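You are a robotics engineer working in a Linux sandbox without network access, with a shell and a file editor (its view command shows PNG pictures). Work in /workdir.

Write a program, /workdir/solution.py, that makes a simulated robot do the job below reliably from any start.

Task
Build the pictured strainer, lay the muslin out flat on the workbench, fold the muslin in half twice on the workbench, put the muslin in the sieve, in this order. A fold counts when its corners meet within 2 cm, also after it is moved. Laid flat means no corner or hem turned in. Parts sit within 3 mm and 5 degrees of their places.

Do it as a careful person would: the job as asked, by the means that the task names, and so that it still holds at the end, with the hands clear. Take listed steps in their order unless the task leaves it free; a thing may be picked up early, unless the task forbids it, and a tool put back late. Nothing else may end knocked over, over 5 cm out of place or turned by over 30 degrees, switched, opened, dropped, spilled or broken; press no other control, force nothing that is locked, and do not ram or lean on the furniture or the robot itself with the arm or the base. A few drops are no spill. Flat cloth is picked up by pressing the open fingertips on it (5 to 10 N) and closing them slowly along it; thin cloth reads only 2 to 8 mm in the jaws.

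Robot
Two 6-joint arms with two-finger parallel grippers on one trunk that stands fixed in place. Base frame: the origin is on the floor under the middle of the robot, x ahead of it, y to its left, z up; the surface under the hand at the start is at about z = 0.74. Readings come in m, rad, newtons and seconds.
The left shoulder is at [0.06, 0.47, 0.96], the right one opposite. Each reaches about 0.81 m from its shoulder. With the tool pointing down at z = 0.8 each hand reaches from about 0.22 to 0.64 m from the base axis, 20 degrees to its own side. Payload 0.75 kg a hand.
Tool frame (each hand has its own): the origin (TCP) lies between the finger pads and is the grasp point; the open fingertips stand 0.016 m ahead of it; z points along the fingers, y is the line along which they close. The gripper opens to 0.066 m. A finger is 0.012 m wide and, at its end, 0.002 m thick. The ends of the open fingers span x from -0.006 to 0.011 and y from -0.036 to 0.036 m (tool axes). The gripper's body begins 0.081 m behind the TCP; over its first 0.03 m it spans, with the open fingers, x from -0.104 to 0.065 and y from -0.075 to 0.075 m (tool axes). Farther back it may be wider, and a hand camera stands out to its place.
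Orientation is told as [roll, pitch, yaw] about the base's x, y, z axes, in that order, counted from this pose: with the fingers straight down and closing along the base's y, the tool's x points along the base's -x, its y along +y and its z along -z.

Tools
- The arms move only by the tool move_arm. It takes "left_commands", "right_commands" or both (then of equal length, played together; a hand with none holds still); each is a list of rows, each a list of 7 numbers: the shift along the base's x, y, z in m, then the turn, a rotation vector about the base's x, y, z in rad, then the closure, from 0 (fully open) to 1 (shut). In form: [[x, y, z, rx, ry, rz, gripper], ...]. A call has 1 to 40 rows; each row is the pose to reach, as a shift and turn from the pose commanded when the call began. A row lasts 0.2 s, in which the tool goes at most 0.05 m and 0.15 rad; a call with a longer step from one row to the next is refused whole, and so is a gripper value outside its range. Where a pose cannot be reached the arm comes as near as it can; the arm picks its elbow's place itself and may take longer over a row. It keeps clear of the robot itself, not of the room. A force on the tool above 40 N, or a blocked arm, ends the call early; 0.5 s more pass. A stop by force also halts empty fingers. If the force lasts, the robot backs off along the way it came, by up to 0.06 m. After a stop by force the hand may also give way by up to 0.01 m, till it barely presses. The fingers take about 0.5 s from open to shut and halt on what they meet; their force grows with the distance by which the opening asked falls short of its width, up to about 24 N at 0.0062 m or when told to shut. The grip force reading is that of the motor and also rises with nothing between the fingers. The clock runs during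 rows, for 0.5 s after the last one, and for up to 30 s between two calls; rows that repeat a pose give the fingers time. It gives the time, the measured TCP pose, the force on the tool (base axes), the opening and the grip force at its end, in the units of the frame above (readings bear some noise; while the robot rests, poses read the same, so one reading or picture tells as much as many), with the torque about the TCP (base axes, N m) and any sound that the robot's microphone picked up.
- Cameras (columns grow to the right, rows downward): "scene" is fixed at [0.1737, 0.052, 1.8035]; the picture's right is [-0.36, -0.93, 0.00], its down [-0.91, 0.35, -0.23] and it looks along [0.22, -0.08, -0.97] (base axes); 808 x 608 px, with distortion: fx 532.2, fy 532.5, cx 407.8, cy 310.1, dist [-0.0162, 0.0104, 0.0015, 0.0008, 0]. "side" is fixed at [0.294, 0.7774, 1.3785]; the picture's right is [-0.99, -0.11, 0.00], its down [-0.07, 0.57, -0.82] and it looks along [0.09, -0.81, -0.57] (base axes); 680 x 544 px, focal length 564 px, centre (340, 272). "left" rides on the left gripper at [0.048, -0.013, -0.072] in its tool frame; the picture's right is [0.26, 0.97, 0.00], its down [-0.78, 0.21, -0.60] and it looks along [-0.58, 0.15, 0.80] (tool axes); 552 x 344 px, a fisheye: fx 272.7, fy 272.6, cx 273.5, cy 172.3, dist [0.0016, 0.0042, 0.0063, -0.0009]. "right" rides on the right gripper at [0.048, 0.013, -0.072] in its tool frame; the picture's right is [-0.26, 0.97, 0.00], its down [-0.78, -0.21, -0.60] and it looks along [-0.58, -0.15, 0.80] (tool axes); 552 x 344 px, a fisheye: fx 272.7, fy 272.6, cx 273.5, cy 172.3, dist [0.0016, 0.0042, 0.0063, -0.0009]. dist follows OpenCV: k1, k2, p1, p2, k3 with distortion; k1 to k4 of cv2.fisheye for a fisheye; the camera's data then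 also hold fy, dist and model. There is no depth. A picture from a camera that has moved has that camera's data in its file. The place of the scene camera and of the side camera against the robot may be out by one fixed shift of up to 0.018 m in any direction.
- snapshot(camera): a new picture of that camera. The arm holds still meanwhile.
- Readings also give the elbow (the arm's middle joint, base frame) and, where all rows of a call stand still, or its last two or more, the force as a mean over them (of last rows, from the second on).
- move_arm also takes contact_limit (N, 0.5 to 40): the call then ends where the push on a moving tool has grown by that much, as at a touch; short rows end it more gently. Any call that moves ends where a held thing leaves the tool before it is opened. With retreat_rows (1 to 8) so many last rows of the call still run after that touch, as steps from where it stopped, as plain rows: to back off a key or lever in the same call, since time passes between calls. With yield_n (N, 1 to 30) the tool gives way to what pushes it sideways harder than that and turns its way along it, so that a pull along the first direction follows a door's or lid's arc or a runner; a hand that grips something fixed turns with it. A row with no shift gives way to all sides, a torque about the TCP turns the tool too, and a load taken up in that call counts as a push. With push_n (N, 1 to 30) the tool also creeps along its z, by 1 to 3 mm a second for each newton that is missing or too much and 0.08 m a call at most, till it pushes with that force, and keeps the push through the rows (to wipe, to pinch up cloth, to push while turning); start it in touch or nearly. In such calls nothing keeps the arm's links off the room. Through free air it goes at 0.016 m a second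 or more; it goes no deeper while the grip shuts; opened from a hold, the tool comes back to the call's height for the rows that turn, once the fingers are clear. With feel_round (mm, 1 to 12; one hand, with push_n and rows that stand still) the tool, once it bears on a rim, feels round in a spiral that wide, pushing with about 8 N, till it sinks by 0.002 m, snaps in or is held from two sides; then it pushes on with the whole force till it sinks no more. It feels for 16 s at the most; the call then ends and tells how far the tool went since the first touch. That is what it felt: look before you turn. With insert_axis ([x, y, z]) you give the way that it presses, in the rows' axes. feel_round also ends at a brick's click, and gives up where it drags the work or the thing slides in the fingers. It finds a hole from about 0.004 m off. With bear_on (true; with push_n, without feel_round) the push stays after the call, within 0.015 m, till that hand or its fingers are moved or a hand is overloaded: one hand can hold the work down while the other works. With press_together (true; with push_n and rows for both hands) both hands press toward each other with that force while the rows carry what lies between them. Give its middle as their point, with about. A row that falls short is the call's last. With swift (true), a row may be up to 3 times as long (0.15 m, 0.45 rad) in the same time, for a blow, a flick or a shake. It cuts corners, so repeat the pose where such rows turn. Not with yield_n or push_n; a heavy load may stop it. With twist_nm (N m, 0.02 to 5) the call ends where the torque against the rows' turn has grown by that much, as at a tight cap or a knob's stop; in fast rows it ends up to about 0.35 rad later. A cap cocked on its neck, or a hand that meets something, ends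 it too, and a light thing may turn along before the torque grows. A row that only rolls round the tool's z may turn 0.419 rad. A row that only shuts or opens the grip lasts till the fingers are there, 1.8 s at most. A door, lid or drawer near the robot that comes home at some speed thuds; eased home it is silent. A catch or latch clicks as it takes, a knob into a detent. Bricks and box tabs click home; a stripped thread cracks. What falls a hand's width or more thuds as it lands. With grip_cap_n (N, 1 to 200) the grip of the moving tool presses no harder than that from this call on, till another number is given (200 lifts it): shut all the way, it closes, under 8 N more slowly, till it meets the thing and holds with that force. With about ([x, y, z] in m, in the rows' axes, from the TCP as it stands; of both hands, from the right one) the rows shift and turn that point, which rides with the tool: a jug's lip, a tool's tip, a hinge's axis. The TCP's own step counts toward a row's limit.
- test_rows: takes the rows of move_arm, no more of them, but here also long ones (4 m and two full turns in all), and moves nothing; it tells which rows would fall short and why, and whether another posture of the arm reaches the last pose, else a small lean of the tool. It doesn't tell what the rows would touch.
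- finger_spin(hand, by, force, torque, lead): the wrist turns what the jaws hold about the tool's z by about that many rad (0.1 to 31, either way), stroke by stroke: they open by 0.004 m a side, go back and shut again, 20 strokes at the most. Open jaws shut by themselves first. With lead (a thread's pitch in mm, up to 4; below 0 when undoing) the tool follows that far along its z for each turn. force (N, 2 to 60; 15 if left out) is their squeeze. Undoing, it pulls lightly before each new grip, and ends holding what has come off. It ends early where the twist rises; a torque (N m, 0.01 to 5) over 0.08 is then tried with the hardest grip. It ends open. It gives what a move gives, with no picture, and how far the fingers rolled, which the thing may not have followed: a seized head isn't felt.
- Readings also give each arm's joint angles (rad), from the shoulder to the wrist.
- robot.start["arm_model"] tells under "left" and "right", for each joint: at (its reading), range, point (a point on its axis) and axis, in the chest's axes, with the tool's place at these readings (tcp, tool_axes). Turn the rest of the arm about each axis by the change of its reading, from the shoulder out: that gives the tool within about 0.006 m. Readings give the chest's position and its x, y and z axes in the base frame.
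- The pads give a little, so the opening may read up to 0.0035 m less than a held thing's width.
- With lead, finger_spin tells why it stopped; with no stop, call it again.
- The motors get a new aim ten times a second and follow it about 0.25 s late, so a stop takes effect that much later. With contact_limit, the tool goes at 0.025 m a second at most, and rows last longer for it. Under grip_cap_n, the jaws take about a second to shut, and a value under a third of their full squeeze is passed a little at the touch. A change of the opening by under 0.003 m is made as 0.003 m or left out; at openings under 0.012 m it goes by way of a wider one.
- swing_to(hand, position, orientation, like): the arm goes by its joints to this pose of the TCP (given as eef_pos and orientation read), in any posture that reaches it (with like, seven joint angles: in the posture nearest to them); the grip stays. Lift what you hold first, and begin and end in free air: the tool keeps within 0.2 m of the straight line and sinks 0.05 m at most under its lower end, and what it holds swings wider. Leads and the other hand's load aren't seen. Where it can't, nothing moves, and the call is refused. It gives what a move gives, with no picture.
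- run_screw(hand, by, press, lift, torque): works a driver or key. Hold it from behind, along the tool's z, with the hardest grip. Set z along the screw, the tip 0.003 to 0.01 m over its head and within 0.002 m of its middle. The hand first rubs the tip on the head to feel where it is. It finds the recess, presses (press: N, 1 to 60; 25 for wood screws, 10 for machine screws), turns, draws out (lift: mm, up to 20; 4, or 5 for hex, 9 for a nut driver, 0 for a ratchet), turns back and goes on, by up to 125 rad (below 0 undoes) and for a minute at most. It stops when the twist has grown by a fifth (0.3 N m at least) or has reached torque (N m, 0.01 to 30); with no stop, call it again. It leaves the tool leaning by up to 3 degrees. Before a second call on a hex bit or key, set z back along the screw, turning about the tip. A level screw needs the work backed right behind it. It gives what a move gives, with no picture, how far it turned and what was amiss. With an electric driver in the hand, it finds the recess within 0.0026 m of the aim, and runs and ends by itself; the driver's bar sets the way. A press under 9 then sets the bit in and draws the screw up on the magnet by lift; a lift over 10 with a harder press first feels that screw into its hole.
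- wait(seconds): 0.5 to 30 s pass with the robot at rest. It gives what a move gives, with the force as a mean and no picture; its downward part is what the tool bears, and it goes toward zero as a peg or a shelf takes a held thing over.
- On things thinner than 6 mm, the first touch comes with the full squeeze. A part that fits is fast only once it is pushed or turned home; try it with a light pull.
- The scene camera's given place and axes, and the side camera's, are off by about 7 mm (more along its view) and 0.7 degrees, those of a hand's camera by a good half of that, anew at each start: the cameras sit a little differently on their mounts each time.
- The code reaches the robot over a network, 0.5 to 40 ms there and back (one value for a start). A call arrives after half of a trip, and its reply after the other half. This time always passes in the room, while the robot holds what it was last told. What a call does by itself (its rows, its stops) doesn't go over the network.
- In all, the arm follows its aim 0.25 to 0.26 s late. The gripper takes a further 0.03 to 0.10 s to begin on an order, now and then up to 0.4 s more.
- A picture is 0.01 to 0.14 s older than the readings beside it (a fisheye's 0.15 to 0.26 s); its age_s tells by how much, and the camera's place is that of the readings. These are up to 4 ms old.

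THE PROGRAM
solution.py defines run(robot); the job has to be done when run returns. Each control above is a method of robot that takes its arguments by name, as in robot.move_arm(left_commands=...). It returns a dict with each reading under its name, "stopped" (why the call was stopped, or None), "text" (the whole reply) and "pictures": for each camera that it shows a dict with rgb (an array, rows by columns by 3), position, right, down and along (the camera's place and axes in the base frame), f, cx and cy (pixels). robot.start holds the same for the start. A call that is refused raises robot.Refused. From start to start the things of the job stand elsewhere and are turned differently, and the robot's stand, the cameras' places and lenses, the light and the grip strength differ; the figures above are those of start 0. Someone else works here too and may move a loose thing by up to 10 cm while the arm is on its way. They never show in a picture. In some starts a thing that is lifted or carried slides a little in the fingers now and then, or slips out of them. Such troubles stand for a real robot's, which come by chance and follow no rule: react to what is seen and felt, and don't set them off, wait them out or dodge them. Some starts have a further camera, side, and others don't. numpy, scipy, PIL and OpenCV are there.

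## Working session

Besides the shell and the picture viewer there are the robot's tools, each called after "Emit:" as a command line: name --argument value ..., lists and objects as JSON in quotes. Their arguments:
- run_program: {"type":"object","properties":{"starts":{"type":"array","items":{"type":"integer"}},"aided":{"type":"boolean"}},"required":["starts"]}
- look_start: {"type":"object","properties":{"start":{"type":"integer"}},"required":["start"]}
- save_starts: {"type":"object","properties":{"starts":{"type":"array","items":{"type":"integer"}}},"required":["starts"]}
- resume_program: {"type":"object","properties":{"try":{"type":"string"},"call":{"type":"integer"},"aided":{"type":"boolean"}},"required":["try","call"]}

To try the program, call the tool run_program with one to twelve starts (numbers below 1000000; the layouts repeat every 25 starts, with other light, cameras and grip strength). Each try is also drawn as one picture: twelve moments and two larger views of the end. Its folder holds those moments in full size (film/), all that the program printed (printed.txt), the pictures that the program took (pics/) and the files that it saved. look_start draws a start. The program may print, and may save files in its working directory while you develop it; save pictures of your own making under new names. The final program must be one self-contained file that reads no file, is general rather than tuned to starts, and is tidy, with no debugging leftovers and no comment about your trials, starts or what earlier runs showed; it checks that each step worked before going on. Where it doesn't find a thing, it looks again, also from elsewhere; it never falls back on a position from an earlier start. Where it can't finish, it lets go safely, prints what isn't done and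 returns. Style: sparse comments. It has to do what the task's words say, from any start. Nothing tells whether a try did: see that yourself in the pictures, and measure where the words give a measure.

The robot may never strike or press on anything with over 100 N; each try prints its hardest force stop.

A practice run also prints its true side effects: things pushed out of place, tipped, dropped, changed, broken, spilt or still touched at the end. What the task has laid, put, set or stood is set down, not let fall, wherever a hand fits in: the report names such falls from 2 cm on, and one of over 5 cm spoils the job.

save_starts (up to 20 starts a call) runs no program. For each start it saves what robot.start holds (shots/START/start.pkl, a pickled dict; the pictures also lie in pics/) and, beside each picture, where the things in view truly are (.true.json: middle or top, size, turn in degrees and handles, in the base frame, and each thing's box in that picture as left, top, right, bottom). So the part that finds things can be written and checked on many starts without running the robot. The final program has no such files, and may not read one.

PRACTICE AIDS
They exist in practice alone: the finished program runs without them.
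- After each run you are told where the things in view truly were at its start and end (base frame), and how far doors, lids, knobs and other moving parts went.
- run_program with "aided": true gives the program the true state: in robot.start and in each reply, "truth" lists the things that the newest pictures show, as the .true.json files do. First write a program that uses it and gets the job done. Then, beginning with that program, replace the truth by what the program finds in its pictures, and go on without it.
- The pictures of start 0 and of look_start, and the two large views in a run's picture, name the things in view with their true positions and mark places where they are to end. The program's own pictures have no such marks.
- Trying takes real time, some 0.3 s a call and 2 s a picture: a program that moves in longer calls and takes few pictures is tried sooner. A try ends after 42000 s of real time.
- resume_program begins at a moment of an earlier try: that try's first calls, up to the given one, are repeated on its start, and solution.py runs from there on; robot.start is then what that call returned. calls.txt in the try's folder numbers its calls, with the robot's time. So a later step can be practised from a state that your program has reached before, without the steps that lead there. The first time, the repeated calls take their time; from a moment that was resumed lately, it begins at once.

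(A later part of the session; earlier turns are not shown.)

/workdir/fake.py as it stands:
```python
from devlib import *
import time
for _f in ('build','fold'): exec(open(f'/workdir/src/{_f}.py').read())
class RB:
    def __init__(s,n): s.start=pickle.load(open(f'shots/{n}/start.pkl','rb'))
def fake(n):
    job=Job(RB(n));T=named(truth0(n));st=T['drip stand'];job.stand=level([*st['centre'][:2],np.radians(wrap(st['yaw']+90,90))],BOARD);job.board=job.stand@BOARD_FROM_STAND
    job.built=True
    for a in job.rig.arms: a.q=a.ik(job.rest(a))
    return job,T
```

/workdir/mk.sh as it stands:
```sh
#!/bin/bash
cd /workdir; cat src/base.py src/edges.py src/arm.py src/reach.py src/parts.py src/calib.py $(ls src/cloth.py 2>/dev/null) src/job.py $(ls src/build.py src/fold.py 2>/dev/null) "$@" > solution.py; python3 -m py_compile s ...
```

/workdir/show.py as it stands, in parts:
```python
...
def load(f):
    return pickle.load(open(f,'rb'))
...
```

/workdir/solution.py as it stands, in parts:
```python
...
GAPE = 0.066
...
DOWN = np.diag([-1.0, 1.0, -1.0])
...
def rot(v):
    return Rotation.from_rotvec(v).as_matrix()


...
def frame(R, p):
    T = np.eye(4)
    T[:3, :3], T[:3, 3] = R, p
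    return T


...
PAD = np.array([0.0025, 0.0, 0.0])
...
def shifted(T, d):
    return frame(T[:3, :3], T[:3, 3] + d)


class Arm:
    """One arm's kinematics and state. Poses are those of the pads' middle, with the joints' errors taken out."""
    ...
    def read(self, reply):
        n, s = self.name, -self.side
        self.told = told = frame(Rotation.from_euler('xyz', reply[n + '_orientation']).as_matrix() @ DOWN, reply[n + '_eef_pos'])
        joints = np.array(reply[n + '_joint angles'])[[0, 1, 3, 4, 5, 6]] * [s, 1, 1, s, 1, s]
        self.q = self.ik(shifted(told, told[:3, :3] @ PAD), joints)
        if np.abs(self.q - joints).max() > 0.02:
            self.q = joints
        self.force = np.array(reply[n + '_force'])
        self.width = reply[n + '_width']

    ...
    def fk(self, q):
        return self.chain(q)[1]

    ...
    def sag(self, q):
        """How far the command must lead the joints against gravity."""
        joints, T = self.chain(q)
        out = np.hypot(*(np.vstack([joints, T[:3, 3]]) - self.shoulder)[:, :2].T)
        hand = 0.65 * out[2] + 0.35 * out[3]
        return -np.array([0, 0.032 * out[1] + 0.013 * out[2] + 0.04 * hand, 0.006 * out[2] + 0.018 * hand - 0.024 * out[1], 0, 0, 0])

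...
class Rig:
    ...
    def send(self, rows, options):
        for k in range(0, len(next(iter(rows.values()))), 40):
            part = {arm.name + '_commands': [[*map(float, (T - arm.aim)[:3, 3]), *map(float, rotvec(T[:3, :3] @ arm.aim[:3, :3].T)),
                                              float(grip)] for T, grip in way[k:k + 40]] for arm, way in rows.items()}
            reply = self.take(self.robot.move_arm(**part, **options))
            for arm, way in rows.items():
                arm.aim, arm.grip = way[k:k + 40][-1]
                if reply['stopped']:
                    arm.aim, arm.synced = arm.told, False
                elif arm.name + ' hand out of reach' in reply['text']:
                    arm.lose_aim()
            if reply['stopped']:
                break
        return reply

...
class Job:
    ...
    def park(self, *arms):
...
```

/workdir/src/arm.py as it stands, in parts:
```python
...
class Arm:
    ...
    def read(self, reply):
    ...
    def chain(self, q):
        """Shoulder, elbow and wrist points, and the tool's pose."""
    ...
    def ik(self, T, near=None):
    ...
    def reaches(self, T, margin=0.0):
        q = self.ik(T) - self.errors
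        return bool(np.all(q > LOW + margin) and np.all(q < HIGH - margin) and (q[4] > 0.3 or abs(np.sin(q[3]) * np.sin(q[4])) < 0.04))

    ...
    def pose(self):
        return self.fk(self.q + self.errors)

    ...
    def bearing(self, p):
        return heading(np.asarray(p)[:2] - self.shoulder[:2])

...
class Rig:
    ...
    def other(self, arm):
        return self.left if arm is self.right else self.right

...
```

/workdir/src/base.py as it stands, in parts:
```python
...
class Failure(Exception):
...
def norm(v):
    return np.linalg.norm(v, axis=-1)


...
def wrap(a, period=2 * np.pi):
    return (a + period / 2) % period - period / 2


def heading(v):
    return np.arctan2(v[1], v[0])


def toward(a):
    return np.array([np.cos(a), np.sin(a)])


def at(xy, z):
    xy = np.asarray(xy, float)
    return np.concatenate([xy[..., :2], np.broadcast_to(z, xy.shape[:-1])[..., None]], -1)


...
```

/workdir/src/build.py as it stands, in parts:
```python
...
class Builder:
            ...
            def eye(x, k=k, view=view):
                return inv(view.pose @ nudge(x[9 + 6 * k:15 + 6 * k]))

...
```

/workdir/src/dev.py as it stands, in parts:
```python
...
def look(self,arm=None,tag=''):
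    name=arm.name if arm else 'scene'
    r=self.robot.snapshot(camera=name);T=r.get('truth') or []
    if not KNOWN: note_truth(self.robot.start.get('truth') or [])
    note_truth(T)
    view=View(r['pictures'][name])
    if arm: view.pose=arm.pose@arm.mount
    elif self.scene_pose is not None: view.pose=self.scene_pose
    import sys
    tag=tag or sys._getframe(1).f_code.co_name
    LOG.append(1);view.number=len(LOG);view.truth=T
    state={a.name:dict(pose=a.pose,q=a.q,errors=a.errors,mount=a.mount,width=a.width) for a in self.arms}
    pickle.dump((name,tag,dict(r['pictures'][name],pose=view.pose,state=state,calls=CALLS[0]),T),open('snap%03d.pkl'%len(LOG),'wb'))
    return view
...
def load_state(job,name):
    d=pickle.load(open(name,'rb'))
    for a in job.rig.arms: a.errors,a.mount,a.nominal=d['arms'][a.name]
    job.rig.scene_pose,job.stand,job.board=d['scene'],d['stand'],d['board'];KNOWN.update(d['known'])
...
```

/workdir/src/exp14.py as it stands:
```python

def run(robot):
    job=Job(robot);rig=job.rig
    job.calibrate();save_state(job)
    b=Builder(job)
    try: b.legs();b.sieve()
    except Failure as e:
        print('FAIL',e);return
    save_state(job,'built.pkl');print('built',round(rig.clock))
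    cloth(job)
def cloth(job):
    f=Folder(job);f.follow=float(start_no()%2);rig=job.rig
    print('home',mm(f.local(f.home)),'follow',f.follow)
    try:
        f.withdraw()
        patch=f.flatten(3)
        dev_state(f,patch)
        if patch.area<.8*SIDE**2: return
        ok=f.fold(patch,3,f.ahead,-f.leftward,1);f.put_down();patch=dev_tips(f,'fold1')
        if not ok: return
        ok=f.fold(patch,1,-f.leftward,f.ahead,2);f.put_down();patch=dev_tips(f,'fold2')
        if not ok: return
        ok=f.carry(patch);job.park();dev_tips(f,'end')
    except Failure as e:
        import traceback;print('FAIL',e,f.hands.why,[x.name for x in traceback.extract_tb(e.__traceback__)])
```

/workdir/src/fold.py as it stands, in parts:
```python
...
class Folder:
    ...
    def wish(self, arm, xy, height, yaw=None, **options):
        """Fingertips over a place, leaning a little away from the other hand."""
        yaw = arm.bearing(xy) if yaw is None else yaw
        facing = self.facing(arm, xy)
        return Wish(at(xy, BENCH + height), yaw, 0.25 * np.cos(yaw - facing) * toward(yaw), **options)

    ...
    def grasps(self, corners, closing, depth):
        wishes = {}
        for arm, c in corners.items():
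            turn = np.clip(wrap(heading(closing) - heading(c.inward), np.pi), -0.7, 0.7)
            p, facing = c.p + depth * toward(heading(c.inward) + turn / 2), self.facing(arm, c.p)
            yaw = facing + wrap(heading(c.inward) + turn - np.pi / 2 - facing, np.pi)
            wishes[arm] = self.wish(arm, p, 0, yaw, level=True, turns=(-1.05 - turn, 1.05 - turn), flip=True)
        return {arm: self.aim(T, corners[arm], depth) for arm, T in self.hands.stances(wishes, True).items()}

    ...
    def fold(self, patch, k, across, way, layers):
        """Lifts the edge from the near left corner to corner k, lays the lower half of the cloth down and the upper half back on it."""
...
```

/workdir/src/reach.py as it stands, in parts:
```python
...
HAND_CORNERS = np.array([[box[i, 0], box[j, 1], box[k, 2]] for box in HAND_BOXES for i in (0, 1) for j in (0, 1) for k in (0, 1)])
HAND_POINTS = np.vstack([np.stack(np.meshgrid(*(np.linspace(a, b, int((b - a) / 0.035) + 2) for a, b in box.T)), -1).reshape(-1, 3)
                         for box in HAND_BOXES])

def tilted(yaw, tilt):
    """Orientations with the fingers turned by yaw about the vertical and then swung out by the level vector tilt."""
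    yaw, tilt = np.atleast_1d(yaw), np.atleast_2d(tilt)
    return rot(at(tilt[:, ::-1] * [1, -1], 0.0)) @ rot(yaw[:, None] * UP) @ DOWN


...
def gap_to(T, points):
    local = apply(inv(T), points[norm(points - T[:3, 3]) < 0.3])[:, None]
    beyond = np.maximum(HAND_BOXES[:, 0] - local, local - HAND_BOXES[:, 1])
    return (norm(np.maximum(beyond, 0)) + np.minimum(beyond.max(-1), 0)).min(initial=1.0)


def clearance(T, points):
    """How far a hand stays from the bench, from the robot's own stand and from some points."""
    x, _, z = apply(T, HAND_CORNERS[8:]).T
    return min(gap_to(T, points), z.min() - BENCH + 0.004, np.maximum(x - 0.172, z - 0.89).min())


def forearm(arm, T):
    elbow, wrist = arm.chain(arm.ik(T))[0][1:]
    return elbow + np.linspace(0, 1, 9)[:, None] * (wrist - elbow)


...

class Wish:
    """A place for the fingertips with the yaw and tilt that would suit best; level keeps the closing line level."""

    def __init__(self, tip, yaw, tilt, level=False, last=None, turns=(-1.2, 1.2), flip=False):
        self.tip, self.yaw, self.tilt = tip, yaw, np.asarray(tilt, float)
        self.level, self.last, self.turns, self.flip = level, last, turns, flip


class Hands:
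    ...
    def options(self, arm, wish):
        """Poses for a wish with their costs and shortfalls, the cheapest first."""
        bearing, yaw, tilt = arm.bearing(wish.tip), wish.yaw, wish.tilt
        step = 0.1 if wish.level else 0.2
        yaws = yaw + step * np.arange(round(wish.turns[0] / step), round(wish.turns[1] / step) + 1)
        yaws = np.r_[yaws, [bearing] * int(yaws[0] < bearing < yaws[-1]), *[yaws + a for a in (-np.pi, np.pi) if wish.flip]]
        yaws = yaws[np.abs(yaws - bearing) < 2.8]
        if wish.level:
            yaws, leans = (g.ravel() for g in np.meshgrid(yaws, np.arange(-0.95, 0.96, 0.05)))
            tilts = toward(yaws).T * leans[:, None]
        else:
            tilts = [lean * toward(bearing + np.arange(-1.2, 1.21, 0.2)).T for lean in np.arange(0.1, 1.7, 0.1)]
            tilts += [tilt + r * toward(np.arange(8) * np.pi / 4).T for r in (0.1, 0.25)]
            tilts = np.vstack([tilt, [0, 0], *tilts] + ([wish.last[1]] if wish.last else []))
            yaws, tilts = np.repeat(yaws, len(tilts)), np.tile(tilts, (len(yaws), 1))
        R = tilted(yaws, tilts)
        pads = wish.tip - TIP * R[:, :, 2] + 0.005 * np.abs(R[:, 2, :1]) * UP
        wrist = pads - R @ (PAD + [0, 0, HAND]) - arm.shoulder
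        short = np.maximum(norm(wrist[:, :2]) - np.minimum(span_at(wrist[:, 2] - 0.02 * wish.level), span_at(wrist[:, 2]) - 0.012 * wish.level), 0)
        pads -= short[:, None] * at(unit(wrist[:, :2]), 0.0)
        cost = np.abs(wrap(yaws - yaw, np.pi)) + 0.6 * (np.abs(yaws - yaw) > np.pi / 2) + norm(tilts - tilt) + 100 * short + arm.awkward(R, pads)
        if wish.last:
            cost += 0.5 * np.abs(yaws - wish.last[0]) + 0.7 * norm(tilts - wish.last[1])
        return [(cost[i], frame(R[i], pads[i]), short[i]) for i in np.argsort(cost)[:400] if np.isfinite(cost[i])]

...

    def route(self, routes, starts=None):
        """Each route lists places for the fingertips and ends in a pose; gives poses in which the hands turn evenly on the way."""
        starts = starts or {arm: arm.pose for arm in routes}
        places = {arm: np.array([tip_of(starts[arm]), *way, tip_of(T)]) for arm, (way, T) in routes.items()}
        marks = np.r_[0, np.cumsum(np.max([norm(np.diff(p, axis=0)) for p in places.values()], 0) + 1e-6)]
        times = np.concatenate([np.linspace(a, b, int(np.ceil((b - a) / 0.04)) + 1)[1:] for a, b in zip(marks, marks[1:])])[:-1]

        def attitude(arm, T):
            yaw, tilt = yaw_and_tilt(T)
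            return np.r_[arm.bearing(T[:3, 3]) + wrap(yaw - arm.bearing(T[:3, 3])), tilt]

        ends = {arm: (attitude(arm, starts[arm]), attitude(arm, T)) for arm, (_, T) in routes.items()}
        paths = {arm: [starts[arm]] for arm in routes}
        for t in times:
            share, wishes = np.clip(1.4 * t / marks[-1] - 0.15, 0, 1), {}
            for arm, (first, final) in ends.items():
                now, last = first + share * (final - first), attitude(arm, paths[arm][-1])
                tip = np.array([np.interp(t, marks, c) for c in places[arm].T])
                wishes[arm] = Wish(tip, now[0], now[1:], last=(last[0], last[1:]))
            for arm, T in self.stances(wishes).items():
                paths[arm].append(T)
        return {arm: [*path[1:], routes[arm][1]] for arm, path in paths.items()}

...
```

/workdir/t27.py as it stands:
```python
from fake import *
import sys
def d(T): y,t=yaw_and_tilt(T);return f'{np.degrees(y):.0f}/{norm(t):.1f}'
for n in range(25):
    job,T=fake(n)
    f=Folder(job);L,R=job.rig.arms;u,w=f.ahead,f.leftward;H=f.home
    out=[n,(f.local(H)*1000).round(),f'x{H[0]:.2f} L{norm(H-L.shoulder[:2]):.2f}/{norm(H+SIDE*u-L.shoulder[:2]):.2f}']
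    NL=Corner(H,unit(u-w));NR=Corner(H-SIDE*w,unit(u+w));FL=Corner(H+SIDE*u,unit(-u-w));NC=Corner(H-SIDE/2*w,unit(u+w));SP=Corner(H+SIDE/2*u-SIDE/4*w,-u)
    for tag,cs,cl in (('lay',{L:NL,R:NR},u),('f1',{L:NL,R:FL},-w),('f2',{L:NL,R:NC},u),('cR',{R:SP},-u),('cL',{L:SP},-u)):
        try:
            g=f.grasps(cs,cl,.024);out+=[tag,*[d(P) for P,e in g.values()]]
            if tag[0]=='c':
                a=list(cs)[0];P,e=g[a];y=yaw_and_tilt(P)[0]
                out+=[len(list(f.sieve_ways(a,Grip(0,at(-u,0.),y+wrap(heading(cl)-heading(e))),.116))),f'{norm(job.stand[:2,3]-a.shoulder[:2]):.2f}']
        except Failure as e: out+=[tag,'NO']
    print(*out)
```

```bash
cd /workdir && python3 - <<'P'
s=open('/workdir/src/reach.py').read()
a=s.index("def forearm(");b=s.index("class Wish")
s=s[:a]+'''def forearms_gap(arms, poses):
    lines = [np.linspace(*arm.chain(arm.ik(T))[0][1:], 9) for arm, T in zip(arms, poses)]
    return min(gap_to(poses[0], lines[1]) - 0.04, gap_to(poses[1], lines[0]) - 0.04, norm(lines[0][:, None] - lines[1]).min() - 0.08)


def hand_gaps(first, second):
    """For all pairs of two hands' poses, the widest gap that a plane between them leaves."""
    line = second[0, :3, 3] - first[0, :3, 3]
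    if norm(line[:2]) > 0.4:
        return np.ones((len(first), len(second)))
    turn, rise = (a.ravel() for a in np.meshgrid(heading(line) + np.arange(-0.9, 1, 0.3), np.arange(-0.9, 1, 0.225)))
    normals = at((toward(turn) * np.cos(rise)).T, np.sin(rise))
    a, b = (np.float32((HAND_CORNERS @ T[:, :3, :3].transpose(0, 2, 1) + T[:, None, :3, 3]) @ normals.T) for T in (first, second))
    return (b.min(1)[None] - a.max(1)[:, None]).max(-1)


'''+s[b:]
a=s.index("HAND_POINTS");b=s.index("\n\ndef tilted")
s=s[:a]+s[b:]
a=s.index("        return [(cost[i], frame");b=s.index("    def route(")
s=s[:a]+'''        best = np.argsort(cost)[:400]
        poses = np.tile(np.eye(4), (len(best), 1, 1))
        poses[:, :3, :3], poses[:, :3, 3] = R[best], pads[best]
        return cost[best], poses, short[best]

    def stances(self, wishes, strict=False):
        """Poses for one or both hands that keep clear of things and of each other."""
        arms = self.rig.arms
        costs, poses, shorts = zip(*(self.options(arm, wishes[arm]) if arm in wishes else (np.zeros(1), arm.pose[None], np.zeros(1)) for arm in arms))
        gaps = hand_gaps(*poses)
        total, rooms = costs[0][:, None] + costs[1] + 200 * np.maximum(0.014 - gaps, 0), {}
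        while True:
            pair = np.unravel_index(np.argmin(total), total.shape)
            chosen = [poses[0][pair[0]], poses[1][pair[1]]]
            if not np.isfinite(total[pair]):
                raise Failure('a place is out of reach')
            fresh = [k for k, arm in enumerate(arms) if arm in wishes and (arm, pair[k]) not in rooms]
            for k in fresh:
                room = rooms[arms[k], pair[k]] = clearance(chosen[k], self.obstacles)
                cost = 40 * max(0.012 - room, 0) + 300 * max(-room, 0) + 3 * (room <= 0) if arms[k].reaches(chosen[k]) else np.inf
                (total.T if k else total)[pair[k]] += cost
            if not fresh:
                if pair in rooms or len(rooms) > 900:
                    break
                rooms[pair] = forearms_gap(arms, chosen)
                total[pair] += 200 * max(0.012 - rooms[pair], 0)
        self.cost = total[pair]
        self.why = gaps[pair], [(shorts[k][pair[k]], rooms.get((arm, pair[k]))) for k, arm in enumerate(arms)]
        if strict and (gaps[pair] < 0.007 or any(shorts[k][pair[k]] > 0.003 or rooms.get((arm, pair[k]), 1) < 0.001 for k, arm in enumerate(arms))):
            raise Failure('a place is out of reach')
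        return {arm: T for arm, T in zip(arms, chosen) if arm in wishes}

'''+s[b:]
open('/workdir/src/reach.py','w').write(s)
P
time python3 t27.py | sed 's/lay.*f2/f2/'
```

```text
0 [-200. -154.] x0.28 L0.64/0.77 f2 -71/0.5 96/0.6 cR 91/0.2 4 0.65 cL NO
1 [-216. -142.] x0.32 L0.66/0.82 f2 -94/0.7 90/0.4 cR 85/0.2 4 0.66 cL NO
2 [-216. -238.] x0.31 L0.53/0.71 f2 -98/0.6 92/0.4 cR 87/0.2 0 0.85 cL -93/0.6 4 0.54
3 [-216. -142.] x0.33 L0.66/0.81 f2 -83/0.6 95/0.5 cR 90/0.2 3 0.69 cL NO
4 [-196. -182.] x0.30 L0.59/0.74 f2 -92/0.4 98/0.6 cR 93/0.2 2 0.73 cL -53/0.7 4 0.55
5 [-196. -182.] x0.30 L0.53/0.70 f2 -96/0.4 94/0.6 cR 89/0.2 0 0.77 cL -91/0.5 4 0.53
6 [-216. -142.] x0.28 L0.66/0.78 f2 -91/0.6 99/0.4 cR 94/0.2 4 0.63 cL NO
7 [-208. -146.] x0.30 L0.63/0.77 f2 -81/0.5 97/0.6 cR 92/0.2 4 0.67 cL NO
8 [-212. -158.] x0.29 L0.62/0.78 f2 -98/0.6 92/0.4 cR 87/0.2 3 0.67 cL NO
9 [-212. -142.] x0.25 L0.65/0.79 f2 -94/0.6 96/0.5 cR 85/0.2 4 0.60 cL NO
10 [-196. -182.] x0.28 L0.60/0.74 f2 -93/0.4 97/0.7 cR 92/0.2 2 0.71 cL -59/0.7 4 0.55
11 [-208. -186.] x0.29 L0.53/0.69 f2 -94/0.4 96/0.7 cR 91/0.2 0 0.79 cL -89/0.4 4 0.52
12 [-216. -142.] x0.28 L0.64/0.79 f2 -93/0.6 91/0.5 cR 86/0.2 4 0.64 cL NO
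13 [-196. -182.] x0.30 L0.59/0.72 f2 -89/0.4 101/0.6 cR 96/0.2 2 0.73 cL -55/0.6 4 0.53
14 [-212. -198.] x0.29 L0.53/0.69 f2 -95/0.4 95/0.6 cR 90/0.2 0 0.80 cL -90/0.4 4 0.52
15 [-216. -142.] x0.30 L0.67/0.80 f2 -80/0.6 98/0.5 cR 93/0.2 4 0.64 cL NO
16 [-216. -202.] x0.29 L0.52/0.68 f2 -93/0.4 97/0.7 cR 92/0.2 0 0.80 cL -88/0.4 4 0.51
17 [-196. -182.] x0.32 L0.60/0.73 f2 -89/0.4 101/0.6 cR 96/0.2 2 0.74 cL -55/0.7 4 0.55
18 [-196. -182.] x0.28 L0.63/0.76 f2 -93/0.4 97/0.6 cR 92/0.2 3 0.68 cL NO
19 [-196. -170.] x0.29 L0.63/0.77 f2 -71/0.5 96/0.6 cR 91/0.2 3 0.67 cL NO
20 [-196. -182.] x0.29 L0.52/0.69 f2 -97/0.4 93/0.6 cR 88/0.3 0 0.79 cL -92/0.4 4 0.52
21 [-196. -182.] x0.28 L0.59/0.73 f2 -92/0.4 98/0.7 cR 93/0.2 2 0.71 cL -53/0.7 4 0.54
22 [-216. -158.] x0.27 L0.62/0.77 f2 -101/0.5 100/0.6 cR 84/0.2 3 0.67 cL NO
23 [-204. -186.] x0.32 L0.59/0.72 f2 -88/0.4 102/0.6 cR 97/0.2 0 0.76 cL -54/0.7 4 0.54
24 [-196. -182.] x0.29 L0.62/0.76 f2 -96/0.4 94/0.6 cR 89/0.2 3 0.70 cL NO
real	0m7.188s
user	0m6.762s
sys	0m0.594s
```

```bash
cd /workdir && cat > mock.py <<'P'
# kinematic smoke test: python3 mock.py RUN first_snap [later snaps...]
import sys,os,pickle,glob,copy,numpy as np
run=sys.argv[1];n=int(run.split('start')[1]);snaps=[pickle.load(open(f'/workdir/runs/{run}/snap{int(k):03d}.pkl','rb')) for k in sys.argv[2:]]
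exec(open('/workdir/solution.py').read().replace('def run(robot)','def run_(robot)'))
os.makedirs(f'/tmp/mock_start{n}',exist_ok=True);os.chdir(f'/tmp/mock_start{n}');open('log.txt','w')
class Mock:
    class Refused(Exception): pass
    def __init__(s):
        s.start=pickle.load(open(f'/workdir/shots/{n%25}/start.pkl','rb'));s.r={k:v for k,v in s.start.items() if k!='pictures'};s.arms={a:Arm(a,s.start) for a in('left','right')};s.T={a:x.told for a,x in s.arms.items()};s.k=0;s.r['clock']=0
    def put(s,a,T,g=None):
        s.T[a]=T;A=s.arms[a];q=A.ik(shifted(T,T[:3,:3]@PAD),A.q);q=q-A.sag(q)-A.bias;A.q=q;M=A.fk(q);M=shifted(M,-M[:3,:3]@PAD)
        s.r[a+'_eef_pos']=M[:3,3];s.r[a+'_orientation']=Rotation.from_matrix(M[:3,:3]@DOWN).as_euler('xyz');s.r[a+'_joint angles']=np.insert(q*[-A.side,1,1,-A.side,1,-A.side],2,0)
        if g is not None: s.r[a+'_width']=max((1-g)*GAPE,.0017)
    def move_arm(s,**k):
        for a in s.arms:
            rows=k.get(a+'_commands')
            if rows:
                R=np.array(rows);assert len(R)<=40 and norm(np.diff(np.vstack([np.zeros(3),R[:,:3]]),axis=0)).max()<.0501 and R[:,6].max()<=1 and R[:,6].min()>=0
                s.put(a,frame(rot(R[-1,3:6])@s.T[a][:3,:3],s.T[a][:3,3]+R[-1,:3]),R[-1,6]);m=len(R)
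        s.r['clock']+=.2*m+.5;return dict(s.r,stopped=None,text='')
    def swing_to(s,hand,position,orientation,like):
        s.put(hand,frame(Rotation.from_euler('xyz',orientation).as_matrix()@DOWN,position));return dict(s.r,stopped=None,text='')
    def wait(s,seconds): return dict(s.r,stopped=None,text='')
    def snapshot(s,camera):
        if camera=='side': raise s.Refused()
        if camera!='scene': return dict(pictures={camera:s.start['pictures'][camera]})
        x=snaps[min(s.k,len(snaps)-1)];s.k+=1
        return dict(pictures={camera:x[2]},truth=x[3])
robot=Mock();job=Job(robot);load_state(job,f'/workdir/states/{n}.pkl');job.park()
import time;t=time.time()
try: cloth(job)
finally: sys.stdout.write(open('log.txt').read()+f'cpu {time.time()-t:.1f}\n')
P
./mk.sh src/dev.py src/exp14.py && python3 mock.py 024_start2 1 10 | cut -c1-170
```

```text
home [-216 -238] follow 0.0
state 2 open 0.22 # 1
  pinch l w1.7 tip[31 86] e0 r w1.7 tip[ 40 136] e155 # 5
cpu 1.1Traceback (most recent call last):
  File "/workdir/mock.py", line 31, in <module>
    try: cloth(job)
         ~~~~~^^^^^
  File "<string>", line 1906, in cloth
  File "<string>", line 1702, in flatten
  File "<string>", line 1694, in spread
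  File "<string>", line 1663, in lay
  File "<string>", line 1639, in hoist
  File "<string>", line 1628, in lead
  File "<string>", line 744, in stances
  File "<string>", line 689, in hand_gaps
IndexError: index 0 is out of bounds for axis 0 with size 0
```

```bash
cd /workdir && python3 - <<'P'
s=open('/workdir/src/reach.py').read()
s=s.replace("bearing, yaw, tilt = arm.bearing(wish.tip), wish.yaw, wish.tilt","bearing, tilt = arm.bearing(wish.tip), wish.tilt\n        yaw = np.clip(wish.yaw, bearing - 2.75, bearing + 2.75)")
open('/workdir/src/reach.py','w').write(s)
s=open('/workdir/src/fold.py').read()
s=s.replace("turn = np.clip(wrap(heading(closing) - heading(c.inward), np.pi), -0.7, 0.7)","turn = np.clip(wrap(heading(closing) - heading(c.inward)), -0.7, 0.7)")
open('/workdir/src/fold.py','w').write(s)
P
./mk.sh src/dev.py src/exp14.py && python3 mock.py 024_start2 1 10 | cut -c1-170
```

```text
home [-216 -238] follow 0.0
state 2 open 0.22 # 1
  pinch l w1.7 tip[32 86] e0 r w1.7 tip[ 23 131] e75 # 5
  hang 16 drag 70 z [ 1  8  9 10] l w1.7 h292 r w1.7 h288
state 27 open 0.95 area 0.96 sides [272 270 265 263] lack [ 7  4  3 17] true [ 5  1 -1 17] z [10  9  1  8] False # 7
  pinch l w1.7 tip[ 35 214] e-5 r w1.7 tip[ 41 242] e5 # 11
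  hang 40 drag 70 z [ 1  8  9 10] l w1.7 h290 r w1.7 h287
state 49 open 0.95 area 0.96 sides [272 270 265 263] lack [ 7  4  3 17] true [ 5  1 -1 17] z [10  9  1  8] False # 13
  pinch l w1.7 tip[ 32 215] e-5 r w1.7 tip[ 39 242] e5 # 17
  hang 61 drag 70 z [ 1  8  9 10] l w1.7 h290 r w1.7 h287
state 70 open 0.95 area 0.96 sides [272 270 265 263] lack [ 7  4  3 17] true [ 5  1 -1 17] z [10  9  1  8] False # 19
  pinch l w1.7 tip[ 27 230] e-86 r w1.7 tip[ 27 226] e162 # 23
  hang 84 drag 0 z [ 1  8  9 10] l w1.7 h273 r w1.7 h285
  half n 142 seen [ 10   2 273  -2] true [253 -49 279 213] # 25
FOLD1 95 [   5 -206    9] [13 55 10] [253  49   8] [ 279 -213    1] gaps [241 261 263 275 356 378] # 26
  pinch l w1.7 tip[ 32 215] e-5 r w1.7 tip[ 36 243] e5 # 30
  hang 107 drag 0 z [ 1  8  9 10] l w1.7 h269 r w1.7 h274
  half n 167 seen [  0  10 272  10] true [-49 253 213 279] # 32
FOLD2 117 [   5 -206    9] [13 55 10] [253  49   8] [ 279 -213    1] gaps [241 261 263 275 356 378] # 33
END 119 [   5 -206    9] [13 55 10] [253  49   8] [ 279 -213    1] gaps [241 261 263 275 356 378] # 34
cpu 13.5
```

Emit:
run_program --starts '[0,1,2,3,4,7,10,11]' --aided true

```text
start 0: the program ran to its end; ended at 340 s after 230 calls; force stops 1, the hardest at 46 N; side effects: none; picture: runs/025_start0/film.png
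truly, at the start (base frame, m): bamboo leg middle [0.314, 0.178, 0.81], turned 91.0 degrees; bamboo leg middle [0.315, 0.118, 0.81], turned 91.0 degrees; bamboo leg middle [0.317, 0.058, 0.81], turned 91.0 degrees; bamboo leg middle [0.318, -0.002, 0.81], turned 91.0 degrees; sieve middle [0.529, 0.282, 0.772], turned -100.0 degrees; muslin middle [0.435, -0.242, 0.758], its own corners [[0.53, -0.269, 0.742], [0.497, -0.192, 0.741], [0.368, -0.155, 0.742], [0.414, -0.341, 0.741]], 26% lying open; workbench top [0.593, -0.23, 0.74], turned 91.0 degrees; sieve top [0.529, 0.282, 0.772], turned 80.0 degrees; parts board middle [0.44, 0.151, 0.75], turned -89.0 degrees; drip stand middle [0.478, 0.032, 0.771], turned -89.0 degrees; basket middle [0.384, -0.605, 0.765], turned -89.0 degrees
truly, at the end (base frame, m): bamboo leg middle [0.56, 0.121, 0.816], turned 106.0 degrees; bamboo leg middle [0.384, 0.117, 0.816], turned 98.0 degrees; bamboo leg middle [0.388, -0.059, 0.816], turned 77.0 degrees; sieve middle [0.474, 0.031, 0.883], turned -88.0 degrees; muslin middle [0.376, -0.168, 0.745], its own corners [[0.51, -0.108, 0.741], [0.488, -0.128, 0.756], [0.286, -0.093, 0.775], [0.295, -0.134, 0.741]], 45% lying open; workbench top [0.593, -0.23, 0.74], turned 91.0 degrees; sieve top [0.474, 0.031, 0.883], turned 92.0 degrees; basket middle [0.384, -0.605, 0.765], turned -89.0 degrees; parts board middle [0.44, 0.151, 0.75], turned -89.0 degrees; steel platter middle [0.559, -0.601, 0.752], turned -89.0 degrees; drip stand middle [0.474, 0.031, 0.771], turned -89.0 degrees; small balance middle [0.501, -0.817, 0.772], turned -89.0 degrees; yellow key middle [0.425, -0.869, 0.773], slid to -0.0 (shut 0.0, open 0.002)
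truly, parts that move: yellow key slides from 0 (shut) to 2 (open) mm: -0 at the start, -0 to -0 on the way, -0 at the end

start 1: the program ran to its end; ended at 66 s after 47 calls; force stops 0; side effects: strain leg3 is still touched; picture: runs/025_start1/film.png
truly, at the start (base frame, m): bamboo leg middle [0.395, 0.148, 0.81], turned 85.0 degrees; bamboo leg middle [0.391, 0.088, 0.81], turned 85.0 degrees; bamboo leg middle [0.386, 0.028, 0.81], turned 85.0 degrees; bamboo leg middle [0.381, -0.032, 0.81], turned 85.0 degrees; sieve middle [0.58, 0.251, 0.772], turned -92.0 degrees; muslin middle [0.426, -0.311, 0.761], its own corners [[0.517, -0.313, 0.748], [0.454, -0.26, 0.741], [0.347, -0.268, 0.742], [0.426, -0.421, 0.747]], 22% lying open; workbench top [0.63, -0.288, 0.74], turned 85.0 degrees; sieve top [0.58, 0.251, 0.772], turned 88.0 degrees; parts board middle [0.518, 0.108, 0.75], turned -95.0 degrees; drip stand middle [0.543, -0.015, 0.771], turned -95.0 degrees
truly, at the end (base frame, m): bamboo leg middle [0.395, 0.148, 0.81], turned 85.0 degrees; bamboo leg middle [0.391, 0.088, 0.81], turned 85.0 degrees; bamboo leg middle [0.386, 0.028, 0.81], turned 85.0 degrees; bamboo leg middle [0.623, -0.111, 0.855], turned 99.0 degrees; sieve middle [0.58, 0.251, 0.772], turned -92.0 degrees; muslin middle [0.426, -0.311, 0.761], its own corners [[0.517, -0.313, 0.748], [0.454, -0.26, 0.741], [0.347, -0.268, 0.742], [0.426, -0.421, 0.747]], 22% lying open; workbench top [0.63, -0.288, 0.74], turned 85.0 degrees; sieve top [0.58, 0.251, 0.772], turned 88.0 degrees; drip stand middle [0.543, -0.015, 0.771], turned -95.0 degrees; leaflet middle [0.84, -0.01, 0.873], turned -99.0 degrees; parts board middle [0.518, 0.108, 0.75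], turned -95.0 degrees

start 2: the program ran to its end; ended at 417 s after 308 calls; force stops 2, the hardest at 52 N; side effects: none; picture: runs/025_start2/film.png
truly, at the start (base frame, m): bamboo leg middle [0.392, 0.387, 0.81], turned 87.0 degrees; bamboo leg middle [0.389, 0.327, 0.81], turned 87.0 degrees; bamboo leg middle [0.385, 0.267, 0.81], turned 87.0 degrees; bamboo leg middle [0.382, 0.207, 0.81], turned 87.0 degrees; sieve middle [0.557, 0.467, 0.772], turned -93.0 degrees; muslin middle [0.46, -0.065, 0.761], its own corners [[0.55, -0.058, 0.748], [0.495, -0.015, 0.741], [0.384, -0.01, 0.741], [0.458, -0.168, 0.741]], 22% lying open; workbench top [0.637, -0.043, 0.74], turned 87.0 degrees; sieve top [0.557, 0.467, 0.772], turned 87.0 degrees; parts board middle [0.515, 0.35, 0.75], turned -93.0 degrees; drip stand middle [0.543, 0.228, 0.771], turned -93.0 degrees; basket middle [0.397, -0.4, 0.765], turned -93.0 degrees
truly, at the end (base frame, m): bamboo leg middle [0.627, 0.135, 0.816], turned 115.0 degrees; bamboo leg middle [0.638, 0.311, 0.816], turned 109.0 degrees; bamboo leg middle [0.451, 0.146, 0.816], turned 90.0 degrees; bamboo leg middle [0.462, 0.322, 0.816], turned 109.0 degrees; sieve middle [0.586, 0.481, 0.772], turned -93.0 degrees; muslin middle [0.61, 0.227, 0.78], its own corners [[0.569, 0.258, 0.759], [0.606, 0.282, 0.759], [0.56, 0.281, 0.76], [0.577, 0.287, 0.758]], 18% lying open; workbench top [0.637, -0.043, 0.74], turned 87.0 degrees; sieve top [0.586, 0.481, 0.772], turned 87.0 degrees; yellow key middle [0.416, -0.666, 0.773], slid to -0.0 (shut 0.0, open 0.002); basket middle [0.397, -0.4, 0.765], turned -93.0 degrees; pouch middle [0.375, -0.774, 0.759]; small balance middle [0.496, -0.621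, 0.772], turned -93.0 degrees
truly, parts that move: yellow key slides from 0 (shut) to 2 (open) mm: -0 at the start, -0 to -0 on the way, -0 at the end

start 3: the program ran to its end; ended at 82 s after 61 calls; force stops 0; side effects: strain leg3 is still touched; picture: runs/025_start3/film.png
truly, at the start (base frame, m): bamboo leg middle [0.389, 0.159, 0.81], turned 90.0 degrees; bamboo leg middle [0.389, 0.099, 0.81], turned 90.0 degrees; bamboo leg middle [0.39, 0.039, 0.81], turned 90.0 degrees; bamboo leg middle [0.39, -0.021, 0.81], turned 90.0 degrees; sieve middle [0.617, 0.281, 0.772], turned -86.0 degrees; muslin middle [0.439, -0.291, 0.76], its own corners [[0.523, -0.286, 0.746], [0.464, -0.236, 0.741], [0.362, -0.235, 0.741], [0.435, -0.39, 0.741]], 22% lying open; workbench top [0.66, -0.255, 0.74], turned 90.0 degrees; sieve top [0.617, 0.281, 0.772], turned 94.0 degrees; parts board middle [0.514, 0.13, 0.75], turned -90.0 degrees; drip stand middle [0.55, 0.01, 0.771], turned -90.0 degrees; basket middle [0.442, -0.626, 0.765], turned -90.0 degrees
truly, at the end (base frame, m): bamboo leg middle [0.389, 0.159, 0.81], turned 90.0 degrees; bamboo leg middle [0.389, 0.099, 0.81], turned 90.0 degrees; bamboo leg middle [0.39, 0.039, 0.81], turned 90.0 degrees; bamboo leg middle [0.633, -0.08, 0.845], turned 104.0 degrees; sieve middle [0.617, 0.281, 0.772], turned -86.0 degrees; muslin middle [0.439, -0.291, 0.76], its own corners [[0.523, -0.286, 0.746], [0.464, -0.236, 0.741], [0.362, -0.235, 0.741], [0.435, -0.39, 0.741]], 22% lying open; workbench top [0.66, -0.255, 0.74], turned 90.0 degrees; sieve top [0.617, 0.281, 0.772], turned 94.0 degrees; drip stand middle [0.55, 0.01, 0.771], turned -90.0 degrees; leaflet middle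 [0.856, 0.054, 0.873], turned -90.0 degrees; parts board middle [0.514, 0.13, 0.75], turned -90.0 degrees; folded yellow t-shirt middle [0.521, 0.581, 0.769], turned -89.0 degrees

start 4: the program ran to its end; ended at 157 s after 123 calls; force stops 0; side effects: strain leg3 is still touched; picture: runs/025_start4/film.png
truly, at the start (base frame, m): bamboo leg middle [0.324, 0.265, 0.81], turned 93.0 degrees; bamboo leg middle [0.327, 0.205, 0.81], turned 93.0 degrees; bamboo leg middle [0.33, 0.145, 0.81], turned 93.0 degrees; bamboo leg middle [0.333, 0.086, 0.81], turned 93.0 degrees; sieve middle [0.48, 0.363, 0.772], turned -87.0 degrees; muslin middle [0.525, -0.177, 0.761], its own corners [[0.617, -0.199, 0.753], [0.577, -0.119, 0.74], [0.462, -0.1, 0.741], [0.528, -0.247, 0.741]], 23% lying open; workbench top [0.613, -0.136, 0.74], turned 93.0 degrees; sieve top [0.48, 0.363, 0.772], turned 93.0 degrees; drip stand middle [0.491, 0.123, 0.771], turned -87.0 degrees; parts board middle [0.451, 0.241, 0.75], turned -87.0 degrees; leaflet middle [0.779, 0.214, 0.873], turned -76.0 degrees
truly, at the end (base frame, m): bamboo leg middle [0.582, 0.042, 0.816], turned 134.0 degrees; bamboo leg middle [0.572, 0.218, 0.816], turned 113.0 degrees; bamboo leg middle [0.406, 0.033, 0.816], turned 101.0 degrees; bamboo leg middle [0.396, 0.209, 0.845], turned 110.0 degrees; sieve middle [0.48, 0.363, 0.772], turned -87.0 degrees; muslin middle [0.525, -0.177, 0.761], its own corners [[0.617, -0.199, 0.753], [0.577, -0.119, 0.74], [0.462, -0.1, 0.741], [0.528, -0.247, 0.741]], 23% lying open; workbench top [0.613, -0.136, 0.74], turned 93.0 degrees; sieve top [0.48, 0.363, 0.772], turned 93.0 degrees; parts board middle [0.451, 0.241, 0.75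], turned -87.0 degrees; drip stand middle [0.489, 0.125, 0.771], turned -87.0 degrees; leaflet middle [0.779, 0.214, 0.873], turned -76.0 degrees; basket middle [0.412, -0.516, 0.765], turned -87.0 degrees

start 7: the program ran to its end; ended at 107 s after 79 calls; force stops 0; side effects: strain leg3 is still touched; picture: runs/025_start7/film.png
truly, at the start (base frame, m): bamboo leg middle [0.333, 0.177, 0.81], turned 92.0 degrees; bamboo leg middle [0.335, 0.117, 0.81], turned 92.0 degrees; bamboo leg middle [0.338, 0.057, 0.81], turned 92.0 degrees; bamboo leg middle [0.341, -0.003, 0.81], turned 92.0 degrees; sieve middle [0.527, 0.3, 0.772], turned -179.0 degrees; muslin middle [0.421, -0.257, 0.759], its own corners [[0.503, -0.301, 0.753], [0.475, -0.23, 0.741], [0.354, -0.194, 0.743], [0.378, -0.354, 0.741]], 24% lying open; workbench top [0.62, -0.226, 0.74], turned 92.0 degrees; sieve top [0.527, 0.3, 0.772], turned 1.0 degrees; parts board middle [0.459, 0.152, 0.75], turned -88.0 degrees; drip stand middle [0.499, 0.034, 0.771], turned -88.0 degrees; basket middle [0.417, -0.605, 0.765], turned -88.0 degrees; steel platter middle [0.592, -0.598, 0.752], turned -88.0 degrees
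truly, at the end (base frame, m): bamboo leg middle [0.333, 0.177, 0.81], turned 92.0 degrees; bamboo leg middle [0.335, 0.117, 0.81], turned 92.0 degrees; bamboo leg middle [0.338, 0.057, 0.81], turned 92.0 degrees; bamboo leg middle [0.589, -0.051, 0.86], turned 104.0 degrees; sieve middle [0.527, 0.3, 0.772], turned -179.0 degrees; muslin middle [0.421, -0.257, 0.759], its own corners [[0.503, -0.301, 0.753], [0.475, -0.23, 0.741], [0.354, -0.194, 0.743], [0.378, -0.354, 0.741]], 24% lying open; workbench top [0.62, -0.226, 0.74], turned 92.0 degrees; sieve top [0.527, 0.3, 0.772], turned 1.0 degrees; drip stand middle [0.499, 0.034, 0.771], turned -88.0 degrees; leaflet middle [0.831, 0.052, 0.873], turned -89.0 degrees; parts board middle [0.459, 0.152, 0.75], turned -88.0 degrees; folded yellow t-shirt middle [0.448, 0.603, 0.769], turned -86.0 degrees; folded yellow t-shirt middle [0.465, 0.609, 0.749], turned -89.0 degrees

start 10: the program ran to its end; ended at 216 s after 176 calls; force stops 0; side effects: none; picture: runs/025_start10/film.png
truly, at the start (base frame, m): bamboo leg middle [0.309, 0.25, 0.81], turned 92.0 degrees; bamboo leg middle [0.311, 0.19, 0.81], turned 92.0 degrees; bamboo leg middle [0.313, 0.13, 0.81], turned 92.0 degrees; bamboo leg middle [0.315, 0.07, 0.81], turned 92.0 degrees; sieve middle [0.451, 0.341, 0.772], turned -172.0 degrees; muslin middle [0.469, -0.16, 0.757], its own corners [[0.566, -0.152, 0.741], [0.506, -0.091, 0.741], [0.41, -0.083, 0.742], [0.453, -0.269, 0.743]], 27% lying open; workbench top [0.593, -0.155, 0.74], turned 92.0 degrees; sieve top [0.451, 0.341, 0.772], turned 8.0 degrees; drip stand middle [0.474, 0.106, 0.771], turned -88.0 degrees; parts board middle [0.435, 0.224, 0.75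], turned -88.0 degrees
truly, at the end (base frame, m): bamboo leg middle [0.565, 0.023, 0.816], turned 137.0 degrees; bamboo leg middle [0.558, 0.199, 0.816], turned 109.0 degrees; bamboo leg middle [0.389, 0.016, 0.816], turned 100.0 degrees; bamboo leg middle [0.382, 0.192, 0.816], turned 109.0 degrees; sieve middle [0.474, 0.107, 0.883], turned -178.0 degrees; muslin middle [0.469, -0.16, 0.757], its own corners [[0.566, -0.152, 0.741], [0.506, -0.091, 0.741], [0.41, -0.083, 0.742], [0.453, -0.269, 0.743]], 27% lying open; workbench top [0.593, -0.155, 0.74], turned 92.0 degrees; sieve top [0.474, 0.107, 0.883], turned 92.0 degrees; basket middle [0.387, -0.533, 0.765], turned -88.0 degrees; parts board middle [0.435, 0.224, 0.75], turned -88.0 degrees; steel platter middle [0.562, -0.527, 0.752], turned -88.0 degrees; drip stand middle [0.474, 0.108, 0.771], turned -88.0 degrees; small balance middle [0.507, -0.744, 0.772], turned -88.0 degrees; yellow key middle [0.43, -0.797, 0.773], slid to -0.0 (shut 0.0, open 0.002)
truly, parts that move: yellow key slides from 0 (shut) to 2 (open) mm: -0 at the start, -0 to -0 on the way, -0 at the end

start 11: the program ran to its end; ended at 336 s after 268 calls; force stops 3, the hardest at 41 N; side effects: none; picture: runs/025_start11/film.png
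truly, at the start (base frame, m): bamboo leg middle [0.335, 0.333, 0.81], turned 91.0 degrees; bamboo leg middle [0.336, 0.273, 0.81], turned 91.0 degrees; bamboo leg middle [0.337, 0.213, 0.81], turned 91.0 degrees; bamboo leg middle [0.338, 0.153, 0.81], turned 91.0 degrees; sieve middle [0.553, 0.444, 0.772], turned -10.0 degrees; muslin middle [0.397, -0.078, 0.762], its own corners [[0.46, -0.142, 0.754], [0.461, -0.054, 0.74], [0.344, 0.004, 0.742], [0.377, -0.147, 0.741]], 23% lying open; workbench top [0.61, -0.078, 0.74], turned 91.0 degrees; sieve top [0.553, 0.444, 0.772], turned 170.0 degrees; drip stand middle [0.497, 0.186, 0.771], turned -89.0 degrees; parts board middle [0.46, 0.305, 0.75], turned -89.0 degrees; basket middle [0.396, -0.451, 0.765], turned -89.0 degrees
truly, at the end (base frame, m): bamboo leg middle [0.589, 0.099, 0.816], turned 140.0 degrees; bamboo leg middle [0.585, 0.275, 0.816], turned 114.0 degrees; bamboo leg middle [0.413, 0.096, 0.816], turned 86.0 degrees; bamboo leg middle [0.409, 0.271, 0.816], turned 110.0 degrees; sieve middle [0.498, 0.185, 0.883], turned 1.0 degrees; muslin middle [0.43, -0.167, 0.743], its own corners [[0.545, -0.309, 0.741], [0.541, -0.082, 0.741], [0.297, -0.055, 0.741], [0.309, -0.249, 0.74]], 83% lying open; workbench top [0.61, -0.078, 0.74], turned 91.0 degrees; sieve top [0.498, 0.185, 0.883], turned 91.0 degrees; basket middle [0.396, -0.451, 0.765], turned -89.0 degrees; steel platter middle [0.571, -0.448, 0.752], turned -89.0 degrees; parts board middle [0.46, 0.305, 0.75], turned -89.0 degrees; drip stand middle [0.499, 0.185, 0.771], turned -89.0 degrees; small balance middle [0.511, -0.664, 0.772], turned -89.0 degrees; yellow key middle [0.433, -0.715, 0.773], slid to -0.0 (shut 0.0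, open 0.002)
truly, parts that move: yellow key slides from 0 (shut) to 2 (open) mm: -0 at the start, -0 to -0 on the way, -0 at the end
```

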